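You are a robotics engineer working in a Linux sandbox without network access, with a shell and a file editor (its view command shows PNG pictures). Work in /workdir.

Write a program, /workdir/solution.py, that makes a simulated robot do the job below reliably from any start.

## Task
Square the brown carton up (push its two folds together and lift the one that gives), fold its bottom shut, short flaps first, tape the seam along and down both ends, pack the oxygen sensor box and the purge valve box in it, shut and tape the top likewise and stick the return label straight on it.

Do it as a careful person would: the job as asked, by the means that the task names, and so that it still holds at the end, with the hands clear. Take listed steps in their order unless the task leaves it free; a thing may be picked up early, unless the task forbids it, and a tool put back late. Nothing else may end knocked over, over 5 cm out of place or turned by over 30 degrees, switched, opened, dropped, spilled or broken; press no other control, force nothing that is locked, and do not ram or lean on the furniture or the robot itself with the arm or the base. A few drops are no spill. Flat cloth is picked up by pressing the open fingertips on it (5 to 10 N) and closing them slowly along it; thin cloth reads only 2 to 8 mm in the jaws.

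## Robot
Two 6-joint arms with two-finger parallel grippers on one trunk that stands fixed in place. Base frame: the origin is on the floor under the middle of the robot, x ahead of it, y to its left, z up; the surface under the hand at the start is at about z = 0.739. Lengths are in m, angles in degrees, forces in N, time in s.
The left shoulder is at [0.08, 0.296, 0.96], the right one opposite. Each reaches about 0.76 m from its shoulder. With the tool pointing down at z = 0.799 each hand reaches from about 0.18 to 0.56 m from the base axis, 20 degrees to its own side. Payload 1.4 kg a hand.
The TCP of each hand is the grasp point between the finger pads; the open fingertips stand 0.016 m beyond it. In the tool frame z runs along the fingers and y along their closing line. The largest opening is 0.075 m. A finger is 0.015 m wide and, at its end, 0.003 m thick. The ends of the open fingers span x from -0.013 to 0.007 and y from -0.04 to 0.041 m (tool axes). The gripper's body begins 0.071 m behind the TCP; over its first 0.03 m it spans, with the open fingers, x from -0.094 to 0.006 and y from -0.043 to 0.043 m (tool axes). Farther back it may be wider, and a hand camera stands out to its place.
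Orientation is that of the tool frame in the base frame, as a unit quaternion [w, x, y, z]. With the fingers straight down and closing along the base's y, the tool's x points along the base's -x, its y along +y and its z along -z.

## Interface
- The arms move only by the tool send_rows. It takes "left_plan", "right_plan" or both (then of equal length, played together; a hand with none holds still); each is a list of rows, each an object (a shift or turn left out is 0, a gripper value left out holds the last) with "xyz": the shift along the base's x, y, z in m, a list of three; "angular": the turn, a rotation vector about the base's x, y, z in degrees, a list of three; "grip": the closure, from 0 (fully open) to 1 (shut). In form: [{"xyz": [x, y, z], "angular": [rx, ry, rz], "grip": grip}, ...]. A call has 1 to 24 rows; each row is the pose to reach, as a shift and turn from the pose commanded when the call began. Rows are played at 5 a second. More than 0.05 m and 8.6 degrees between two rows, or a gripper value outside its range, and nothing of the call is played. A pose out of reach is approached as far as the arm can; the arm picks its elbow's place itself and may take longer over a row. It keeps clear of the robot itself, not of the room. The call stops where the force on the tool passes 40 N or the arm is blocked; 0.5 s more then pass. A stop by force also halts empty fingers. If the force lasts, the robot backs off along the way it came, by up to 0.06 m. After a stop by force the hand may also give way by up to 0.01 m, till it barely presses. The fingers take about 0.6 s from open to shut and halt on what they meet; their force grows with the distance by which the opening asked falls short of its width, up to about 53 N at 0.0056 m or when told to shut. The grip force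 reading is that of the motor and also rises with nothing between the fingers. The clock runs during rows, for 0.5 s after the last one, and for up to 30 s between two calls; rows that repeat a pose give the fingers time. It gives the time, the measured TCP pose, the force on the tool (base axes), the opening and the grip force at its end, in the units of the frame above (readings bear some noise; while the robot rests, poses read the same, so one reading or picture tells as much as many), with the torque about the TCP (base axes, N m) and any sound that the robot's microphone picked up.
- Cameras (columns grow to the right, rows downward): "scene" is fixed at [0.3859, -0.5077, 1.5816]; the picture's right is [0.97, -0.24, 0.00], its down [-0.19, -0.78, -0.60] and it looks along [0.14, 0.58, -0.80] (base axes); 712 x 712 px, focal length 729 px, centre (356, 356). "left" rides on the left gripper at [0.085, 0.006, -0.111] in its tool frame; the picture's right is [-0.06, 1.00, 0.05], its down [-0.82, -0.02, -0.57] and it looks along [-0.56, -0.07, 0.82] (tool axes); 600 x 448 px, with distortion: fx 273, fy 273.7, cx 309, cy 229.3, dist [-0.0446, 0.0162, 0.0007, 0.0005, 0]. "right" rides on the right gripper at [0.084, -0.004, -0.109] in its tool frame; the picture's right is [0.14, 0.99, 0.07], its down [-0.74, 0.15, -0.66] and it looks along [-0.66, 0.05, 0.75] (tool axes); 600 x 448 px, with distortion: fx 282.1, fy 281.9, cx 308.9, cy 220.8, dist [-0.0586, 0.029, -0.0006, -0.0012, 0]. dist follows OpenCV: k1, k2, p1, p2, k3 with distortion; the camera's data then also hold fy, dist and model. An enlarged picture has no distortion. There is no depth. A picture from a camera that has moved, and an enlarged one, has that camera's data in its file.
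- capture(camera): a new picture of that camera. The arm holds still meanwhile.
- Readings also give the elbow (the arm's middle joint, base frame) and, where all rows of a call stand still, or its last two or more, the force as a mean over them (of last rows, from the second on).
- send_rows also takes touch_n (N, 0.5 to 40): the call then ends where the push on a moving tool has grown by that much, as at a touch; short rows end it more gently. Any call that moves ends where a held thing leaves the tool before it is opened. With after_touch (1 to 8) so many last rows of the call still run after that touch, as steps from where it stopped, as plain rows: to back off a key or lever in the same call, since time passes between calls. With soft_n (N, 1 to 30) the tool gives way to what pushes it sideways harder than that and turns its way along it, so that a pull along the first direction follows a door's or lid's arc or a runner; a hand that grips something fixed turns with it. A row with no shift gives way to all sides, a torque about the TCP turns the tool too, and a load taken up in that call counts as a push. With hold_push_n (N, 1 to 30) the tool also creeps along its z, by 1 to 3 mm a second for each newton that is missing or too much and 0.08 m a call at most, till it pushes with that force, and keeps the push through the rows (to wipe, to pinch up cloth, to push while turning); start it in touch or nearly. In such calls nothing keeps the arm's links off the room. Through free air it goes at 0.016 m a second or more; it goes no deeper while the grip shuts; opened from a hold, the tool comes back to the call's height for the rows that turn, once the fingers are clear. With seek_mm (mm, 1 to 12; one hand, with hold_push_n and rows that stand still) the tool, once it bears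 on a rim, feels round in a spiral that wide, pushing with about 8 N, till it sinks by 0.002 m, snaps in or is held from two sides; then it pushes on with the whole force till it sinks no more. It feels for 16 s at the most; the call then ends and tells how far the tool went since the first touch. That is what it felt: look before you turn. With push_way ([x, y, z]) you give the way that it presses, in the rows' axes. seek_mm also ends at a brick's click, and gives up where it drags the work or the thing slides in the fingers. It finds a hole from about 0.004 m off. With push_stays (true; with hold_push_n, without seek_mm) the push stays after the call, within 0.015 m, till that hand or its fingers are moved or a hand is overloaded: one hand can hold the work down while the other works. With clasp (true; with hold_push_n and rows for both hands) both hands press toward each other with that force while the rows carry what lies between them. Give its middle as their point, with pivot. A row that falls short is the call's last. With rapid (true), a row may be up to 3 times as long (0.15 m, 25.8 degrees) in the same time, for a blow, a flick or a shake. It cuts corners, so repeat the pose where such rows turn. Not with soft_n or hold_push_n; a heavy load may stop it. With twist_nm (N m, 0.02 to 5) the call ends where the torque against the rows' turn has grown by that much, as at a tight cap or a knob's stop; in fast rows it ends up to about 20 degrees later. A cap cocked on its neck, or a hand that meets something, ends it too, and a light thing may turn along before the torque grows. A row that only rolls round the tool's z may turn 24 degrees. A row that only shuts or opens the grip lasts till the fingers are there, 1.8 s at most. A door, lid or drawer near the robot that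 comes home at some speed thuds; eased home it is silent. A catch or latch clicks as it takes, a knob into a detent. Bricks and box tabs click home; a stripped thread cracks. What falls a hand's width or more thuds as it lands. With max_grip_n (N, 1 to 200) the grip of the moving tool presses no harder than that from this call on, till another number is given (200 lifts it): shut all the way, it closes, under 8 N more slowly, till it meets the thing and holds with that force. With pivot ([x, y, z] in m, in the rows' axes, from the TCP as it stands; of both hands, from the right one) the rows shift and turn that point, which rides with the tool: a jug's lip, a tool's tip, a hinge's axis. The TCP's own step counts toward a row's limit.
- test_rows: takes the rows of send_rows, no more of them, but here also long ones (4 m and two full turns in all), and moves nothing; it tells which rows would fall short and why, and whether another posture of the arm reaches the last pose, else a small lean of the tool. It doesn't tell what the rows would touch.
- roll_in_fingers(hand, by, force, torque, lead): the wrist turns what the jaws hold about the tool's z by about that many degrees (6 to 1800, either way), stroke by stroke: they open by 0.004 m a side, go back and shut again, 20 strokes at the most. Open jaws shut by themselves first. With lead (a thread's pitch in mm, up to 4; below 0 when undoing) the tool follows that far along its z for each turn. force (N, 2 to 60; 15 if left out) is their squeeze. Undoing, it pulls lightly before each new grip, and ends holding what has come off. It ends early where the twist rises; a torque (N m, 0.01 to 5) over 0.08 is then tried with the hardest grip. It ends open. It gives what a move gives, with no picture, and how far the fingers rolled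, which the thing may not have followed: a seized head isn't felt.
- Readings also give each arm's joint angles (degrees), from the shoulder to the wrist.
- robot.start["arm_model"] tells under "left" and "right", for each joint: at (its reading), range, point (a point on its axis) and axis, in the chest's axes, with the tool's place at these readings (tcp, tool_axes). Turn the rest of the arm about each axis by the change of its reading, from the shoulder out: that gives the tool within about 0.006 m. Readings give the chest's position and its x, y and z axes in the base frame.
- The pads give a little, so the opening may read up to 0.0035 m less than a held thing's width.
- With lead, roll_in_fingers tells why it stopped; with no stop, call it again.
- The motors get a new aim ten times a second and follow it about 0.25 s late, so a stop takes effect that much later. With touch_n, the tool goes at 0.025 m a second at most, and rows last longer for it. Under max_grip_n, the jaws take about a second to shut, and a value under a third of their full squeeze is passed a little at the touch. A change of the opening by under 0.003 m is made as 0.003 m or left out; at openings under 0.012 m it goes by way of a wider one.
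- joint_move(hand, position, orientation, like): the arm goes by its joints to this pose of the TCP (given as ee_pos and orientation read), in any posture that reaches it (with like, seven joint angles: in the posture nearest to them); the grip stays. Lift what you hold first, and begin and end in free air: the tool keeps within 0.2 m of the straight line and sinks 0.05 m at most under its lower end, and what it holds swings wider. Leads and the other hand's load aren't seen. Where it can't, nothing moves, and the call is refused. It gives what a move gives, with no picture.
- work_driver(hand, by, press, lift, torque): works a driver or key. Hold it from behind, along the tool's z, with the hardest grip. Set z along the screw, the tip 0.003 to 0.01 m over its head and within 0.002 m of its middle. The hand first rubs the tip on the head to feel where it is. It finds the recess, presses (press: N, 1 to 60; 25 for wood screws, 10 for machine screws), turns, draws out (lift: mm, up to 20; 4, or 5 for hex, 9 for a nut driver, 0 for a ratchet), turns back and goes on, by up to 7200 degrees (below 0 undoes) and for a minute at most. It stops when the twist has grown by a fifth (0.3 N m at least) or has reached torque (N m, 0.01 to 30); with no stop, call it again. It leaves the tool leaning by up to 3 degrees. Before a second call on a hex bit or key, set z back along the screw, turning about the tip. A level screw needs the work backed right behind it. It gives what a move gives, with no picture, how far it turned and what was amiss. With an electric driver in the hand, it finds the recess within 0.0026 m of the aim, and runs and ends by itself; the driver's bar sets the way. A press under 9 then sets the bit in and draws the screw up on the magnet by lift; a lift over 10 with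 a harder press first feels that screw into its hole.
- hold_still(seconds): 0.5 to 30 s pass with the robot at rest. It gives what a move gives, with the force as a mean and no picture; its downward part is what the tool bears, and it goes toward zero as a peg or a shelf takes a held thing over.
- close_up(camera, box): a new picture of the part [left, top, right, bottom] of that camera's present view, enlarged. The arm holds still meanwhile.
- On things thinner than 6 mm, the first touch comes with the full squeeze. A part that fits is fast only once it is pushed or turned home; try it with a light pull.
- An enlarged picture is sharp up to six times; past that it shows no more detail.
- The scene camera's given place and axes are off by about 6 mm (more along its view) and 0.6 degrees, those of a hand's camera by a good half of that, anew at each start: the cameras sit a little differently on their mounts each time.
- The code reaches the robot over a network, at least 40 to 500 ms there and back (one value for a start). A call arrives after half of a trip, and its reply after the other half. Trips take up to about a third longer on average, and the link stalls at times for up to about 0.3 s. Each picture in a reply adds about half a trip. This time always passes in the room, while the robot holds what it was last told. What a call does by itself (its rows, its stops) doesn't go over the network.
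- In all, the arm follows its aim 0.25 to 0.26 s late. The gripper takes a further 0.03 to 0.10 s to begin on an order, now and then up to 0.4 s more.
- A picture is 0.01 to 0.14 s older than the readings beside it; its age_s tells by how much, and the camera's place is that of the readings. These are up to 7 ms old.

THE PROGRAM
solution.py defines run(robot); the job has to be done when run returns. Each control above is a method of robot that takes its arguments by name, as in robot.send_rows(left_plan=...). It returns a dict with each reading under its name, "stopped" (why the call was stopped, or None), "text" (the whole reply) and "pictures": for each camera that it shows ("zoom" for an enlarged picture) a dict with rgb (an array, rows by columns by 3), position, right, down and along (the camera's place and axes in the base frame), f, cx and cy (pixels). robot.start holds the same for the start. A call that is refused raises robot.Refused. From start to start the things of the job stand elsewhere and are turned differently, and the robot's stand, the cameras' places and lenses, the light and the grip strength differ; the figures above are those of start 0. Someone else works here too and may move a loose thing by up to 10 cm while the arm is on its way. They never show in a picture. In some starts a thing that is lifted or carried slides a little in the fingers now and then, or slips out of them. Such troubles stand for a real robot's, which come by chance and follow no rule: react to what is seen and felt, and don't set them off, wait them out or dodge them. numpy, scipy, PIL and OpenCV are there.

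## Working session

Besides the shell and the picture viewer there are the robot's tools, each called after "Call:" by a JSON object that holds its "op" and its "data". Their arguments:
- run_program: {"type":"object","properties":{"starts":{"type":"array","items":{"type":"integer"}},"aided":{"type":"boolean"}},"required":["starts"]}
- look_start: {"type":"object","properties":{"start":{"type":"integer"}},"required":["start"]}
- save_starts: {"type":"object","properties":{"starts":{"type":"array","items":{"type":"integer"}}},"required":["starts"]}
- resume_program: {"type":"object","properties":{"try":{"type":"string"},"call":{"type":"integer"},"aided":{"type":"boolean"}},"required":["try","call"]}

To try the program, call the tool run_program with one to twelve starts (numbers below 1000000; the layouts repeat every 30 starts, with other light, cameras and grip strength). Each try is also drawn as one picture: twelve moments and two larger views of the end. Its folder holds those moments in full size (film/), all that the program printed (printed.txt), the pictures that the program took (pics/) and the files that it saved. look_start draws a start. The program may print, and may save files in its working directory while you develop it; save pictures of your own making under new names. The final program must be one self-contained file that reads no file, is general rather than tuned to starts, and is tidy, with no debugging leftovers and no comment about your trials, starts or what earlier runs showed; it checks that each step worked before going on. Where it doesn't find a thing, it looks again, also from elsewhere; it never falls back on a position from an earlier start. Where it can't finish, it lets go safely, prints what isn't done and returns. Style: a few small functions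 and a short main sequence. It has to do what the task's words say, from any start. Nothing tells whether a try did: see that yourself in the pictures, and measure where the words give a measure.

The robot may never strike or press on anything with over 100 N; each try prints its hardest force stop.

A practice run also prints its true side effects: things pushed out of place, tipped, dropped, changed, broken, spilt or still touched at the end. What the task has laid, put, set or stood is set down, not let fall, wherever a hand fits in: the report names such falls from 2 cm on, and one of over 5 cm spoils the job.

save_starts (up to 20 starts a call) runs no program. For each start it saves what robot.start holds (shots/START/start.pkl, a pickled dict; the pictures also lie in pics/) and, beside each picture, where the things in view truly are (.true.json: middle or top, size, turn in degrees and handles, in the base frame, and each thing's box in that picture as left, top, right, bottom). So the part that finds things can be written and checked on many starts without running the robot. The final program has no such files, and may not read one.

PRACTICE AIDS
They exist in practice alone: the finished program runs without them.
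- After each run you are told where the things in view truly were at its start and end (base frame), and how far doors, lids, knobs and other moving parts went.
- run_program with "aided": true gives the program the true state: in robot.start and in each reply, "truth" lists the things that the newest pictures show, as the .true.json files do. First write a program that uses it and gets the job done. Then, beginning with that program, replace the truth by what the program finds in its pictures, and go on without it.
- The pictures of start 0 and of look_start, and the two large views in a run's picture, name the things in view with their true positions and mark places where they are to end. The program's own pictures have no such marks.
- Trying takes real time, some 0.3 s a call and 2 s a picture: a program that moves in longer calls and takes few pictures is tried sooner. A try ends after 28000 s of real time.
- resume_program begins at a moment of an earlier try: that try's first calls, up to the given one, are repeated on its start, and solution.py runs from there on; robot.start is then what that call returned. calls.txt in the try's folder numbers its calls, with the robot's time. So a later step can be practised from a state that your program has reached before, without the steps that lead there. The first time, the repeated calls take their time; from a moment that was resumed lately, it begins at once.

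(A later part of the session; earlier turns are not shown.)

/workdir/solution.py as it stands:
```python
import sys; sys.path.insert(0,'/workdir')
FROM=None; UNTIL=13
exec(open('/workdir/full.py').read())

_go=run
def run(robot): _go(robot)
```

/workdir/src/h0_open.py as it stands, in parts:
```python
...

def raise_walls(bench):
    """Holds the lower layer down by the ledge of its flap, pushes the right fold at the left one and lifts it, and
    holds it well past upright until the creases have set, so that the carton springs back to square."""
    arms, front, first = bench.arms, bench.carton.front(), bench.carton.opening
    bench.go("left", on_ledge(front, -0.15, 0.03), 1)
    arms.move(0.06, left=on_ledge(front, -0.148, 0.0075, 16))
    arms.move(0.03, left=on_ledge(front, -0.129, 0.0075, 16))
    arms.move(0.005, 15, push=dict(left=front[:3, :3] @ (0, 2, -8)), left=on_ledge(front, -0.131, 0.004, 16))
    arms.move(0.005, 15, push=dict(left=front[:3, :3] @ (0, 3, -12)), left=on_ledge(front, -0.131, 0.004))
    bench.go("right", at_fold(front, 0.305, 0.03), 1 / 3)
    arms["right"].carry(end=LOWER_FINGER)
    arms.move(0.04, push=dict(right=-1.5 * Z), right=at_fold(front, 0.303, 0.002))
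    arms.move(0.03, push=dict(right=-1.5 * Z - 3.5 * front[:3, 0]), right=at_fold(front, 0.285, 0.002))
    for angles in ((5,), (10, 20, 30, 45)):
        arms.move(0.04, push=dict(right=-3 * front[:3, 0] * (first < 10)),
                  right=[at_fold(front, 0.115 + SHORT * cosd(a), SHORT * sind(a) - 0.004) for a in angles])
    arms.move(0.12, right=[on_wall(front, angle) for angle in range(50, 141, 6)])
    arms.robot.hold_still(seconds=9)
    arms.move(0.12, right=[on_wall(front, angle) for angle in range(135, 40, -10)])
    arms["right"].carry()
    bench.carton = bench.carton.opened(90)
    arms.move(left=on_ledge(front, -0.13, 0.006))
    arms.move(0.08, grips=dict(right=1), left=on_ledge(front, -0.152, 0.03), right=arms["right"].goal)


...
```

View /workdir/tmp/v.png

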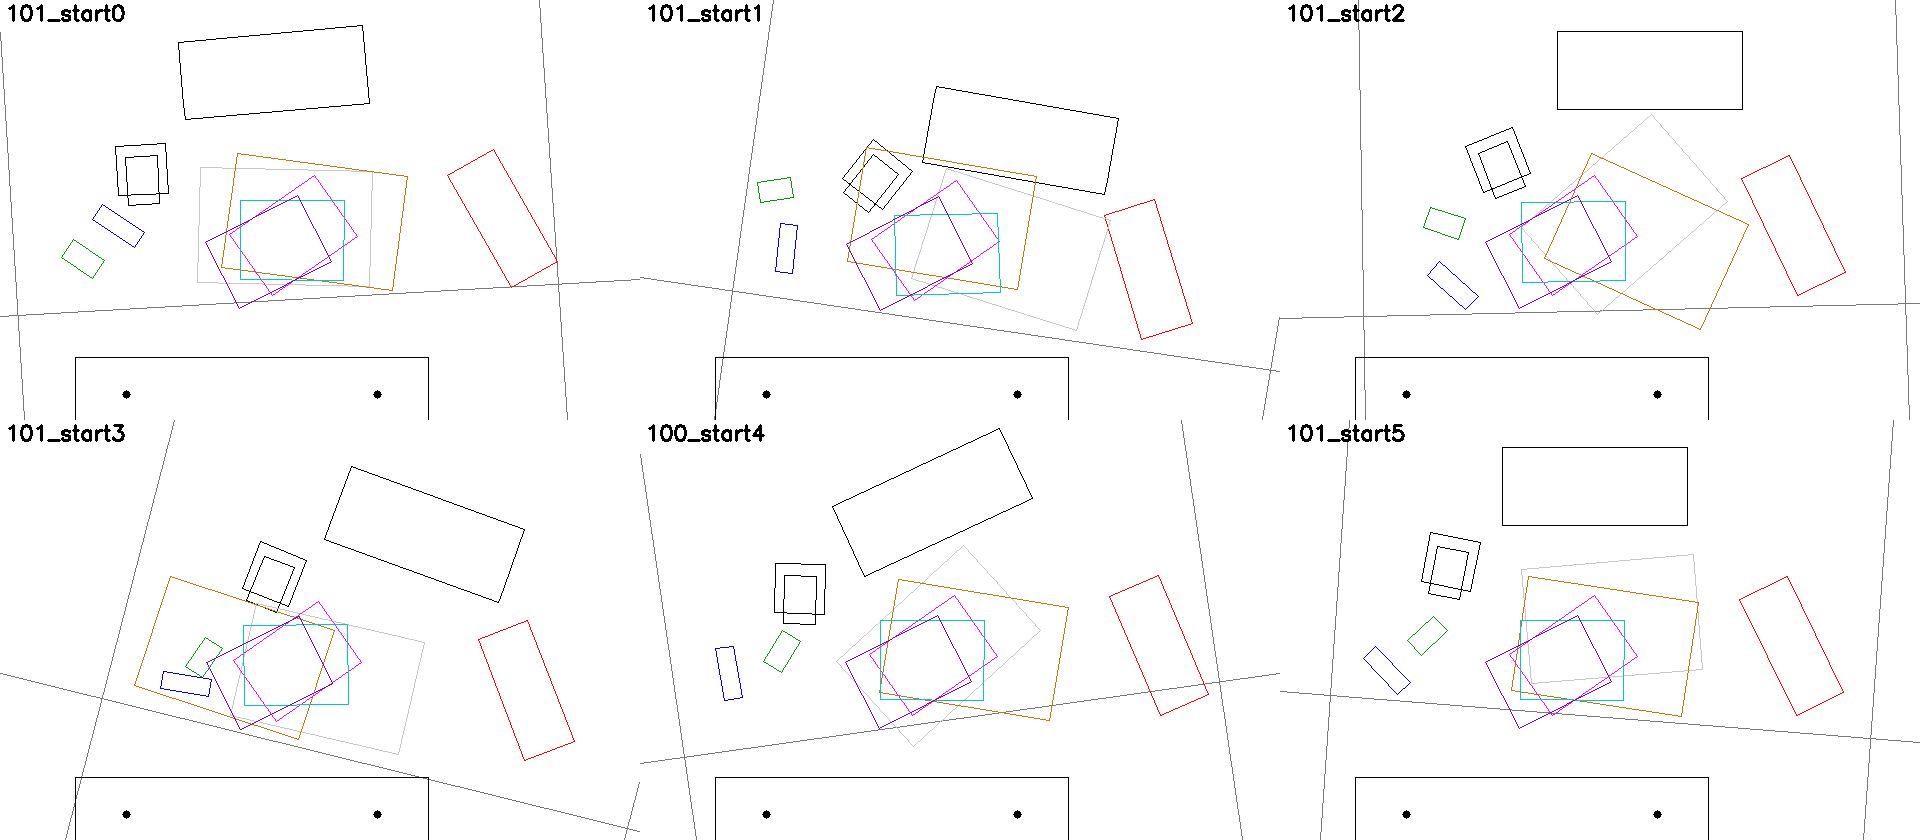

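```bash
cd /workdir && for s in 0 1 2 5; do echo start $s; grep -E "raise_walls:(56|57|58|62|64|66)|cost choose|cost free" runs/101_start$s/trace.txt | sed -E 's/^[0-9]+\[([0-9]+)\] (\. )?/\1 /; s/<[a-z_]+:[0-9]+//; s/raise_walls//' | cut -c1-110; done
```

```text
start 0
68 :56 off 1 0 0, 0 0 -1 op 2 fl 0 0 0 0 | -2 0 0 F -3 4 1 ; 0 0 -1 F 1 -2 -1 
69 :57 off 1 0 0, 0 0 -1 op 2 fl 0 0 0 0 | 0 2 -1 F 0 -3 10 ; 0 0 -1 F 2 -2 0 
70 :58 off 1 0 0, 0 0 -1 op 2 fl 0 0 0 0 | 1 2 -1 F -1 -3 10 ; 0 0 -1 F 2 -2 -1 
73 :62 off 3 2 0, 0 0 0 op 2 fl 0 0 0 0 | 1 3 -1 F -1 0 9 ; -2 2 -3 F 0 -4 -1 
74 :64 off 3 2 5, 0 0 0 op 6 fl 0 0 0 0 | 1 3 -1 F 0 -1 10 ; -1 2 -2 F 2 -5 -3 
75 :64 off 8 28 58, 0 0 0 op 45 fl 0 0 0 0 | 2 3 -1 F -1 -1 10 ; 1 2 -2 F 0 -1 -2 
76 :66 off 24 148 57, 0 0 0 op 135 fl 0 0 0 0 | 2 4 -1 F 0 -2 8 ; 0 -4 12 F 0 -5 5 
start 1
24 cost choose_spot [-0.16  0.32 -0.13] 13.44
24 cost choose_spot [ 0.08 -0.95  0.16] 0.98
35 cost free_place [  0.55   0.28 -81.69] 1.04
102 :56 off 1 1 -1, 0 0 -1 op 2 fl 0 0 0 0 | -2 1 -1 F 0 2 0 ; -1 -1 0 F 2 0 -1 
103 :57 off 1 1 -1, 0 0 -1 op 2 fl 0 0 0 0 | 1 0 -2 F -1 0 11 ; -1 -1 0 F 1 0 0 
104 :58 off 1 1 -1, 0 0 -1 op 2 fl 0 0 0 0 | 1 0 -2 F -1 -2 12 ; -1 -1 0 F 2 -1 -1 
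107 :62 off 2 2 -1, 0 0 0 op 2 fl 0 0 0 0 | 1 0 -2 F -1 -2 8 ; 0 4 -1 F 1 -4 0 
108 :64 off 2 2 5, 0 0 0 op 6 fl 0 0 0 0 | 1 0 -2 F -1 0 9 ; 0 4 0 F 0 -4 -2 
109 :64 off 10 24 57, 0 0 -1 op 45 fl 0 0 0 0 | 1 0 -2 F 0 -1 9 ; -3 2 -2 F 0 -2 -2 
110 :66 off 39 108 69, -2 -8 -7 op 135 fl 8 0 0 0 | -11 -8 -5 F -6 -1 9 ; -15 -31 15 F -14 -25 19 
start 2
24 cost choose_spot [ 1.09 -1.   -1.37] 4.80
87 :56 off 1 -1 0, 0 0 -1 op 2 fl 0 0 0 0 | -2 1 1 F -5 9 1 ; 1 0 0 F 0 0 -1 
88 :57 off 2 -1 0, 0 0 -1 op 2 fl 0 0 0 0 | 0 1 -1 F -1 -2 8 ; 1 0 0 F 0 0 -1 
89 :58 off 2 -1 0, 0 0 -1 op 2 fl 0 0 0 0 | 1 1 -1 F 0 -1 10 ; 1 0 0 F 0 0 -1 
92 :62 off 3 1 0, 0 0 0 op 2 fl 0 0 0 0 | 2 2 -1 F 0 -2 9 ; -1 -1 -4 F 0 -6 -3 
93 :64 off 4 2 5, 0 0 0 op 6 fl 0 0 0 0 | 2 3 -1 F 0 -1 9 ; 1 0 -3 F 0 -5 -3 
94 :64 off 14 26 59, 0 0 0 op 46 fl 0 0 0 0 | 2 3 -2 F 0 0 9 ; 2 0 -2 F 1 -4 -2 
95 :66 off 58 141 57, 0 0 1 op 135 fl 0 0 0 0 | 3 4 -2 F 0 -1 8 ; -1 -6 10 F -4 -6 7 
start 5
69 :56 off 2 -2 1, 0 0 0 op 2 fl 0 0 0 0 | -2 0 0 F -4 6 2 ; -1 -1 -1 F 1 -2 0 
70 :57 off 2 -2 1, 0 0 -1 op 2 fl 0 0 0 0 | 1 1 -2 F -1 -2 10 ; -1 -1 -1 F 0 -2 0 
71 :58 off 2 -2 1, 0 0 -1 op 2 fl 0 0 0 0 | 1 1 -2 F -2 -2 12 ; -1 -1 -1 F 1 -1 -1 
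74 :62 off 3 -1 2, 0 0 0 op 3 fl 0 0 0 0 | 1 2 -2 F -1 -3 10 ; -2 0 -1 F 2 -5 -1 
75 :64 off 3 -1 6, 0 0 0 op 6 fl 0 0 0 0 | 1 2 -2 F 0 -2 10 ; -2 3 -3 F 0 -2 -1 
76 :64 off 6 24 59, 0 0 0 op 46 fl 0 0 0 0 | 2 2 -2 F 0 -2 9 ; -2 4 -5 F 1 -3 -3 
77 :66 off 19 146 58, 0 0 0 op 135 fl 0 0 0 0 | 2 3 -2 F 0 -2 8 ; 0 -7 12 F -2 -5 6 
```

```bash
cd /workdir && ls && wc -l src/* && cat build.sh go.sh tr.sh
```

```text
__pycache__
build.sh
cache
costs.py
dev.py
dry.py
ed.py
exp.py
full.py
go.sh
gy.py
harness.py
lg.py
off.py
pics
plan.py
runs
seen.py
sheet.py
shots
solution.py
src
start0
tmp
tr.sh
v.sh
whole.py
wy.py
xp.py
  140 src/a_geom.py
  231 src/b_arm.py
   66 src/c2_shapes.py
  127 src/c_camera.py
   87 src/e2_find.py
  115 src/e_fit.py
  103 src/f_plan.py
   88 src/g2_room.py
  211 src/g_bench.py
   83 src/h0_open.py
  101 src/h_turn.py
  137 src/i_flaps.py
  177 src/j_tape.py
   85 src/k_pack.py
   66 src/l_label.py
   69 src/m_main.py
 1886 total
#!/bin/bash
cd /workdir && python3 -c "
import glob
open('solution.py','w').write(''.join(open(f).read() for f in sorted(glob.glob('src/*.py'))))" && python3 -c "import solution" && wc -l solution.py
#!/bin/bash
# go.sh UNTIL [run step]
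F=None; [ -n "$2" ] && F="('$2',$3)" && python3 -c "import pickle;print('call',pickle.load(open('/workdir/runs/$2/step_$3.pkl','rb'))[0])"
printf "import sys; sys.path.insert(0,'/workdir')\nFROM=$F; UNTIL=$1\nexec(open('/workdir/full.py').read())\n$4\n_go=run\ndef run(robot): _go(robot)\n" > /workdir/solution.py
#!/bin/bash
# tr.sh run [from to]: events of a run, or its calls from..to
f=$(ls -d /workdir/runs/$1*/ | tail -1)trace.txt
if [ -z "$2" ]; then grep -v '\] \. \|Done:' $f | cut -c1-150; else awk -F'[][]' -v a=$2 -v b=$3 '$2>=a && $2<=b' $f | sed -E 's/^[0-9]+\[([0-9]+)\] (\. )?/\1 /; s/<[a-z_]+:/</' | cut -c1-170; fi
```

```bash
cd /workdir && cat src/a_geom.py src/b_arm.py src/m_main.py
```

```text
from contextlib import suppress

import numpy as np
import cv2
from scipy.optimize import least_squares
from scipy.spatial.transform import Rotation

HANDS = ("left", "right")
X, Y, Z = np.eye(3)


class Failed(Exception):
    """A step of the job could not be done."""


class Stopped(Failed):
    """The robot ended a move early."""


class Slipped(Failed):
    """A thing has left the hand."""


# ------------------------------------- geometry (for single items and for stacks)

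def vec(*values):
    return np.stack(np.broadcast_arrays(*values), axis=-1).astype(float)


def length(v):
    return np.linalg.norm(v, axis=-1)


def unit(v):
    return np.asarray(v, float) / length(v)[..., None]


def sind(degrees):
    return np.sin(np.radians(degrees))


def cosd(degrees):
    return np.cos(np.radians(degrees))


def angle_of(y, x):
    return np.degrees(np.arctan2(y, x))


def heading(v):
    return angle_of(v[..., 1], v[..., 0])


def wrap(degrees, period=360.0):
    return (degrees + period / 2) % period - period / 2


def from_turn(turn):
    turn = np.radians(np.asarray(turn, float))
    return Rotation.from_rotvec(turn.reshape(-1, 3)).as_matrix().reshape(turn.shape + (3,))


def turn_of(R):
    return np.degrees(Rotation.from_matrix(R.reshape(-1, 3, 3)).as_rotvec()).reshape(R.shape[:-1])


def rot(axis, degrees):
    return from_turn(unit(axis) * np.asarray(degrees, float)[..., None])


def pose(p=(0, 0, 0), R=np.eye(3)):
    T = np.zeros(np.broadcast_shapes(np.shape(p)[:-1], R.shape[:-2]) + (4, 4))
    T[..., :3, :3], T[..., :3, 3], T[..., 3, 3] = R, p, 1
    return T


def turned(axis, degrees):
    return pose(R=rot(axis, degrees))


def inv(T):
    return np.linalg.inv(T)


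def apply(T, points):
    """One pose on any points, or a stack of poses on one point."""
    return np.asarray(points, float) @ np.swapaxes(T[..., :3, :3], -1, -2) + T[..., :3, 3]


def spread_out(T, points):
    """Each pose of a stack on all of the points."""
    return points @ np.swapaxes(T[..., :3, :3], -1, -2) + T[..., None, :3, 3]


def shifted(T, shift):
    return pose(shift) @ T


def difference(T, origin):
    return np.r_[T[:3, 3] - origin[:3, 3], turn_of(T[:3, :3] @ origin[:3, :3].T)]


def close_to(T, other, distance, degrees):
    gap = difference(T, other)
    return length(gap[:3]) < distance and length(gap[3:]) < degrees


def blend(A, B, share):
    step = share * difference(B, A)
    return pose(A[:3, 3] + step[:3], from_turn(step[3:]) @ A[:3, :3])


def aim(fingers, camera_side):
    """Tool axes with z along `fingers` and x as near to `camera_side` as that allows."""
    y = unit(np.cross(fingers, camera_side))
    z = np.broadcast_to(unit(fingers), y.shape)
    return np.stack([np.cross(y, z), y, z], axis=-1)


def fit(misses, start, spread, scales, guess=None):
    """Least squares that shrug off outliers, coarse to fine; `spread` tells how far `start` may be off."""
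    x, spread = np.array(start if guess is None else guess, float), np.asarray(spread, float)
    for scale in scales:
        miss = misses(x)
        slope = np.column_stack([(misses(x + step) - miss) * 1e3 for step in np.diag(spread * 1e-3)])
        weight = 1 / (scale ** 2 + miss ** 2)
        normal = slope.T @ (slope * weight[:, None]) + np.eye(len(x))
        x -= spread * np.linalg.solve(normal, slope.T @ (miss * weight) + (x - start) / spread)
    return x


def search(cost, low, high, count=300, rounds=7):
    """The values between two bounds that cost least: tried at random, then ever closer around the best."""
    dice, low, high = np.random.default_rng(0), np.array(low, float), np.array(high, float)
    tried = dice.uniform(low, high, (2 * count, len(low)))
    for k in range(rounds):
        best = tried[np.argsort(cost(tried))[:12]]
        scatter = dice.normal(size=(count, len(low))) * (high - low) * 0.14 * 0.65 ** k * dice.uniform(0.3, 1, (count, 1))
        tried = np.r_[best, np.clip(best[dice.integers(12, size=count)] + scatter, low, high)]
    return best[0]


# ---------------------------------------------------------------- kinematics

SIDE = {"left": 1.0, "right": -1.0}
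OTHER = {"left": "right", "right": "left"}
SHOULDER_AHEAD, UPPER_ARM, FOREARM, WRIST_LINK = 0.02, 0.264, vec(0.245, 0, 0.06), 0.074
WRIST_TO_TCP = vec(0.044, 0, 0.1663)
FINGER_END = vec(0, 0, 0.016)
TOOL_AT_ZERO = np.column_stack([-Z, Y, X])
JOINT_AXES = (Z, Y, Y, Y, -Z, X)
JOINT_LOW, JOINT_HIGH = vec(-148, -88, 2, -88, -88, -118), vec(173, 118, 175, 88, 88, 118)
LINK_MASSES = ((1, 1.4, (0, 0, 0.13)), (2, 1.0, (0.12, 0, 0.05)), (3, 0.45, (0.06, 0, 0.03)),
               (4, 0.4, (0.03, 0, 0)), (6, 0.65, (-0.03, 0, -0.09)))
JOINT_STIFFNESS = np.radians(vec(78, 78, 78, 10.5, 10.5, 10.5))


def arm_foot(hand):
    return vec(0.06, 0.3 * SIDE[hand], 0.96)


def link_frames(hand, q):
    """Frames at the six joints and at the TCP; q is counted alike on both arms."""
    frames = [pose(arm_foot(hand))]
    shifts = (0 * X, SHOULDER_AHEAD * X, UPPER_ARM * Z, FOREARM, WRIST_LINK * X, 0 * X)
    for shift, axis, angle in zip(shifts, JOINT_AXES, np.moveaxis(q - vec(0, 0, 90, 0, 0, 0), -1, 0)):
        frames.append(frames[-1] @ pose(shift, rot(axis, angle)))
    return frames[1:] + [frames[-1] @ pose(TOOL_AT_ZERO @ WRIST_TO_TCP, TOOL_AT_ZERO)]


def tool_pose(hand, q):
    return link_frames(hand, q)[-1]


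def solve_joints(hand, T):
    """Joint angles for a tool pose, and the degrees left to the nearest limit (below 0: out of reach)."""
    wrist = apply(T, -WRIST_TO_TCP) - arm_foot(hand)
    yaw = heading(wrist)
    R = rot(Z, -yaw) @ T[..., :3, :3] @ TOOL_AT_ZERO.T
    pitch = wrap(angle_of(-R[..., 2, 0], R[..., 0, 0]) - 60) + 60
    swing = -np.degrees(np.arcsin(np.clip(R[..., 1, 0], -1, 1)))
    roll = angle_of(-R[..., 1, 2], R[..., 1, 1])
    out = length(wrist[..., :2]) - SHOULDER_AHEAD - WRIST_LINK * cosd(pitch)
    up = wrist[..., 2] + WRIST_LINK * sind(pitch)
    span, fore = np.hypot(out, up), length(FOREARM)
    bend = np.degrees(np.arccos(np.clip((span ** 2 - UPPER_ARM ** 2 - fore ** 2) / (2 * UPPER_ARM * fore), -1, 1)))
    lean = angle_of(out, up) - angle_of(fore * sind(bend), UPPER_ARM + fore * cosd(bend))
    elbow = bend + angle_of(FOREARM[2], FOREARM[0])
    q = vec(yaw, lean, elbow, pitch + 90 - lean - elbow, swing, roll)
    return q, np.minimum(np.minimum(q - JOINT_LOW, JOINT_HIGH - q).min(-1), (UPPER_ARM + fore - 0.002 - span) * 500)


def within_reach(hand, T):
    """The pose itself, or the nearest one that keeps the joints off their limits."""
    q, spare = solve_joints(hand, T)
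    if spare >= 1:
        return T
    low, high = np.maximum(JOINT_LOW + 1.5, vec(-180, -180, 29, -180, -180, -180)), JOINT_HIGH - 1.5

    def miss(joints):
        return difference(tool_pose(hand, joints), T) * vec(1000, 1000, 1000, 0.5, 0.5, 0.5)

    return tool_pose(hand, least_squares(miss, np.clip(q, low + 1, high - 1), bounds=(low, high), xtol=1e-4).x)


def joint_torques(frames, point, force, link=5):
    """What a force at a point of a link does to the joints before it."""
    axes = np.array([F[:3, :3] @ axis for F, axis in zip(frames, JOINT_AXES)])
    levers = point - np.array([F[:3, 3] for F in frames[:6]])
    return np.sum(np.cross(levers, force) * axes, axis=1) * (np.arange(6) <= link)


def weight_torques(frames):
    return sum(joint_torques(frames, apply(frames[link], at), -9.81 * mass * Z, link) for link, mass, at in LINK_MASSES)


def joint_give(load, way):
    """Degrees by which the links lie off their motors: they sag under load and have some play."""
    return (vec(0.04, 0.045, 0.01, 0.2, 0.25, 0.6) * load + vec(0, 0, 0, 0.08, 0.15, 0.03) * np.tanh(load / 0.05)
            - vec(0.18, 0.04, 0, 0, 0.04, 0.03) * way)


def joint_lag(load, way):
    """Degrees by which friction keeps the motors behind their aim."""
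    return way * (vec(0.25, 0.23, 0.48, 0.18, 0.44, 0.4) + vec(0, 0.055, 0, 0.22, 0, 0) * abs(load)) \
        - vec(0, 0.018, 0.008, 0, 0, 0) * load


def read_joints(reply, hand):
    a, s = reply[hand + "_joint angles"], -SIDE[hand]
    return vec(s * a[0], a[1], a[3], a[4], s * (a[5] - 90), s * a[6])


def read_pose(reply, hand):
    w, x, y, z = reply[hand + "_orientation"]
    return pose(reply[hand + "_ee_pos"], Rotation.from_quat([x, y, z, w]).as_matrix())


def camera_pose(picture):
    axes = np.column_stack([picture[axis] for axis in ("right", "down", "along")])
    return pose(picture["position"], Rotation.from_matrix(axes).as_matrix())


# -------------------------------------------------------------------- motion

def too_long(step):
    return length(step[:3]) > 0.0495 or length(step[3:]) > 8.55


class Arm:
    """What is known of one arm: its errors, where it is meant to be and what it was told."""

    def __init__(self, hand, reply):
        self.hand, self.zero, self.eye, self.stand = hand, np.zeros(6), np.eye(4), np.eye(4)
        self.way, self.trim, self.push = np.zeros(6), np.zeros(6), np.zeros(3)
        self.told = self.goal = read_pose(reply, hand)
        self.mount, self.cast, self.unsure = np.eye(4), np.zeros(3, np.float32), False
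        self.carry()
        self.note(reply)

    def carry(self, weight=0.0, middle=FINGER_END, end=FINGER_END, balls=()):
        """Tells what the hand holds, in the tool's frame: its weight, its working end and its shape."""
        self.weight, self.middle, self.end, self.held = weight, middle, end, balls

    def burden(self, frames):
        return joint_torques(frames, apply(frames[6], self.middle), -self.weight * Z) \
            + joint_torques(frames, apply(frames[6], self.end), -self.push)

    def note(self, reply):
        self.read = read_pose(reply, self.hand)
        self.force, self.width = np.array(reply[self.hand + "_wrist_force"]), reply[self.hand + "_grip_width"]

    def joints(self):
        """The links' true angles, but for the errors of their zeros."""
        q = solve_joints(self.hand, self.read)[0]
        frames = link_frames(self.hand, q)
        return q + joint_give(weight_torques(frames) + self.burden(frames), self.way)

    def at(self):
        return self.stand @ tool_pose(self.hand, self.joints() + self.zero)

    def tip(self):
        return apply(self.at(), self.end)

    def order_for(self, T, push):
        """The pose to ask for, so that the hand truly gets to T and pushes with that force there."""
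        q, before = (solve_joints(self.hand, inv(self.stand) @ place)[0] for place in (T, self.goal))
        frames = link_frames(self.hand, q)
        self.way = np.clip(self.way + (q - before) / 0.12, -1, 1)
        self.goal, self.push = T, push
        burden = self.burden(frames)
        load = weight_torques(frames) + burden
        motors = q - self.zero - joint_give(load, self.way) + joint_lag(load, self.way) - burden / JOINT_STIFFNESS + self.trim
        return within_reach(self.hand, tool_pose(self.hand, motors))


class Arms(dict):
    """Moves the hands through true poses in the base frame."""

    def __init__(self, robot):
        super().__init__({hand: Arm(hand, robot.start) for hand in HANDS})
        self.robot = robot

    def play(self, waiting, grips, options):
        """Sends rows of ordered poses, in as many calls as it takes."""
        hands = list(waiting[0])
        while waiting:
            origin = {hand: self[hand].told for hand in hands}
            plans, last = {hand: [] for hand in hands}, {hand: np.zeros(6) for hand in hands}
            while waiting and all(len(plans[hand]) < 24 and length(last[hand][3:]) < 160 for hand in hands):
                row = {hand: difference(T, origin[hand]) for hand, T in waiting[0].items()}
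                if any(too_long(row[hand] - last[hand]) for hand in hands):
                    waiting.insert(0, {hand: blend(self[hand].told, T, 0.5) for hand, T in waiting[0].items()})
                    continue
                for hand, T in waiting.pop(0).items():
                    self[hand].told, last[hand] = T, row[hand]
                    closure = {"grip": float(grips[hand])} if grips and hand in grips else {}
                    plans[hand].append({"xyz": row[hand][:3].tolist(), "angular": row[hand][3:].tolist(), **closure})
            self.reply = self.robot.send_rows(**{hand + "_plan": rows for hand, rows in plans.items()}, **options)
            before = {hand: arm.read for hand, arm in self.items()}
            for arm in self.values():
                arm.note(self.reply)
            stopped = self.reply["stopped"] or ("out of reach" if "out of reach" in self.reply["text"] else None)
            if stopped:
                for hand in HANDS if self.reply["stopped"] else hands:
                    arm = self[hand]
                    arm.told, arm.push = arm.read if hand in hands else before[hand], np.zeros(3)
                    arm.goal, arm.unsure = arm.at(), True
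                raise (Slipped if "left the tool" in stopped else Stopped)(stopped.split(";")[0])

    def move(self, speed=0.15, spin=38.0, grips=None, push=None, left=None, right=None, **options):
        """Moves one hand or both through poses, in straight lines and in step with each other."""
        goals = {hand: [goal] if isinstance(goal, np.ndarray) else list(goal)
                 for hand, goal in zip(HANDS, (left, right)) if goal is not None}
        paths = {hand: [self[hand].goal] for hand in goals}
        for k in range(max(len(goal) for goal in goals.values())):
            legs = {hand: (paths[hand][-1], goal[min(k, len(goal) - 1)]) for hand, goal in goals.items()}
            gaps = [difference(B, A) for A, B in legs.values()]
            seconds = max(max(length(gap[:3]) / speed, length(gap[3:]) / spin) for gap in gaps)
            steps = max(1, int(np.ceil(5 * seconds - 1e-6)))
            for hand, (A, B) in legs.items():
                paths[hand] += [blend(A, B, (i + 1) / steps) for i in range(steps)]
        orders = {}
        for hand, path in paths.items():
            forces = np.linspace(self[hand].push, (push or {}).get(hand, np.zeros(3)), len(path))
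            orders[hand] = [self[hand].order_for(T, force) for T, force in zip(path[1:], forces[1:])]
        self.play([dict(zip(orders, row)) for row in zip(*orders.values())], grips, options)

    def settle(self, hand):
        """In free air: takes out the offset that a stop may have left between the orders and the arm."""
        arm = self[hand]
        miss = difference(arm.at(), arm.goal)
        if arm.unsure:
            arm.unsure = False
            arm.told = pose(arm.told[:3, 3] + miss[:3], from_turn(miss[3:]) @ arm.told[:3, :3])
            self.move(**{hand: [arm.goal] * 2})

    def swing(self, grips=None, **goals):
        """Goes to poses through free air, turning all joints evenly."""
        ends = {hand: [solve_joints(hand, T)[0] for T in (self[hand].goal, goal)] for hand, goal in goals.items()}
        steps = max(2, int(max(np.abs(b - a).max() for a, b in ends.values()) / 20) + 1)
        self.move(0.22, 40, grips, **{
            hand: [tool_pose(hand, a + (b - a) * i / steps) for i in range(1, steps)] + [goals[hand]]
            for hand, (a, b) in ends.items()})

    def press(self, **forces):
        self.move(push=forces, **{hand: [self[hand].goal] * 3 for hand in forces})

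    def grip(self, hand, closure, **options):
        self.play([{hand: self[hand].told}], {hand: closure}, options)
        return self[hand].width


# ------------------------------------------------------------------- the job

STEPS = (("setting the boxes aside", clear_boxes),
         ("laying the tape gun ready", park_gun),
         ("squaring the carton up", square_up),
         ("standing it on its end", stand_on_end),
         ("folding the bottom's short flaps", fold_short_flaps),
         ("shutting and taping the bottom", shut_and_tape),
         ("turning the carton over", turn_over),
         ("packing the purge valve box", lambda bench: pack(bench, "green")),
         ("packing the oxygen sensor box", lambda bench: pack(bench, "blue")),
         ("folding the top's short flaps", fold_short_flaps),
         ("shutting and taping the top", shut_and_tape),
         ("sticking the label on", stick_label),
         ("putting the tape gun back", return_gun))


def let_go(bench):
    """Frees both hands: what they still hold goes back to where it was, and what they have lost is looked for."""
    arms, lost = bench.arms, {}
    for hand, arm in arms.items():
        with suppress(Stopped):
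            arms.move(**{hand: arm.at()})
        if hand in bench.loads and arms.grip(hand, 1) < 0.01:
            name, grasp = lost[hand] = bench.loads[hand]
            under = (arm.goal @ inv(grasp) - bench.things[name][0])[:3, 3] * (1, 1, 0)
            bench.release(hand, shifted(bench.things[name][0], under), 0.03)
        elif hand not in bench.loads:
            arm.carry()
            arms.grip(hand, 0.6)
        with suppress(Stopped):
            arms.move(**{hand: shifted(arm.goal @ pose(-0.04 * Z), 0.02 * Z)})
    for hand, (name, grasp) in list(bench.loads.items()):
        place, half = bench.things[name]
        bench.go(hand, shifted(place @ grasp, 0.05 * Z))
        arms.move(0.06, **{hand: place @ grasp})
        bench.release(hand, place, 0.07)
        arms.move(**{hand: shifted(place @ grasp, 0.07 * Z)})
    bench.withdraw(*HANDS)
    for hand, (name, _) in lost.items():
        bench.find(name, hand, [], 0.35)


def attempt(bench, step):
    """Does a step; where that goes wrong, frees the hands, looks at the carton and begins it again."""
    for tries in range(5):
        try:
            if tries:
                let_go(bench)
                bench.see_carton(*bench.carton.tumbled())
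            return step(bench)
        except Failed as trouble:
            print("Trouble:", trouble)
    let_go(bench)
    raise Failed("a step went wrong five times")


def run(robot):
    steps = list(STEPS)
    try:
        bench = survey(Arms(robot))
        while steps:
            attempt(bench, steps[0][1])
            print("Done:", steps.pop(0)[0])
        bench.withdraw(*HANDS)
    except (Failed, robot.Refused) as trouble:
        print(f"Stopped: {trouble}. Not done:", ", ".join(name for name, _ in steps))
```

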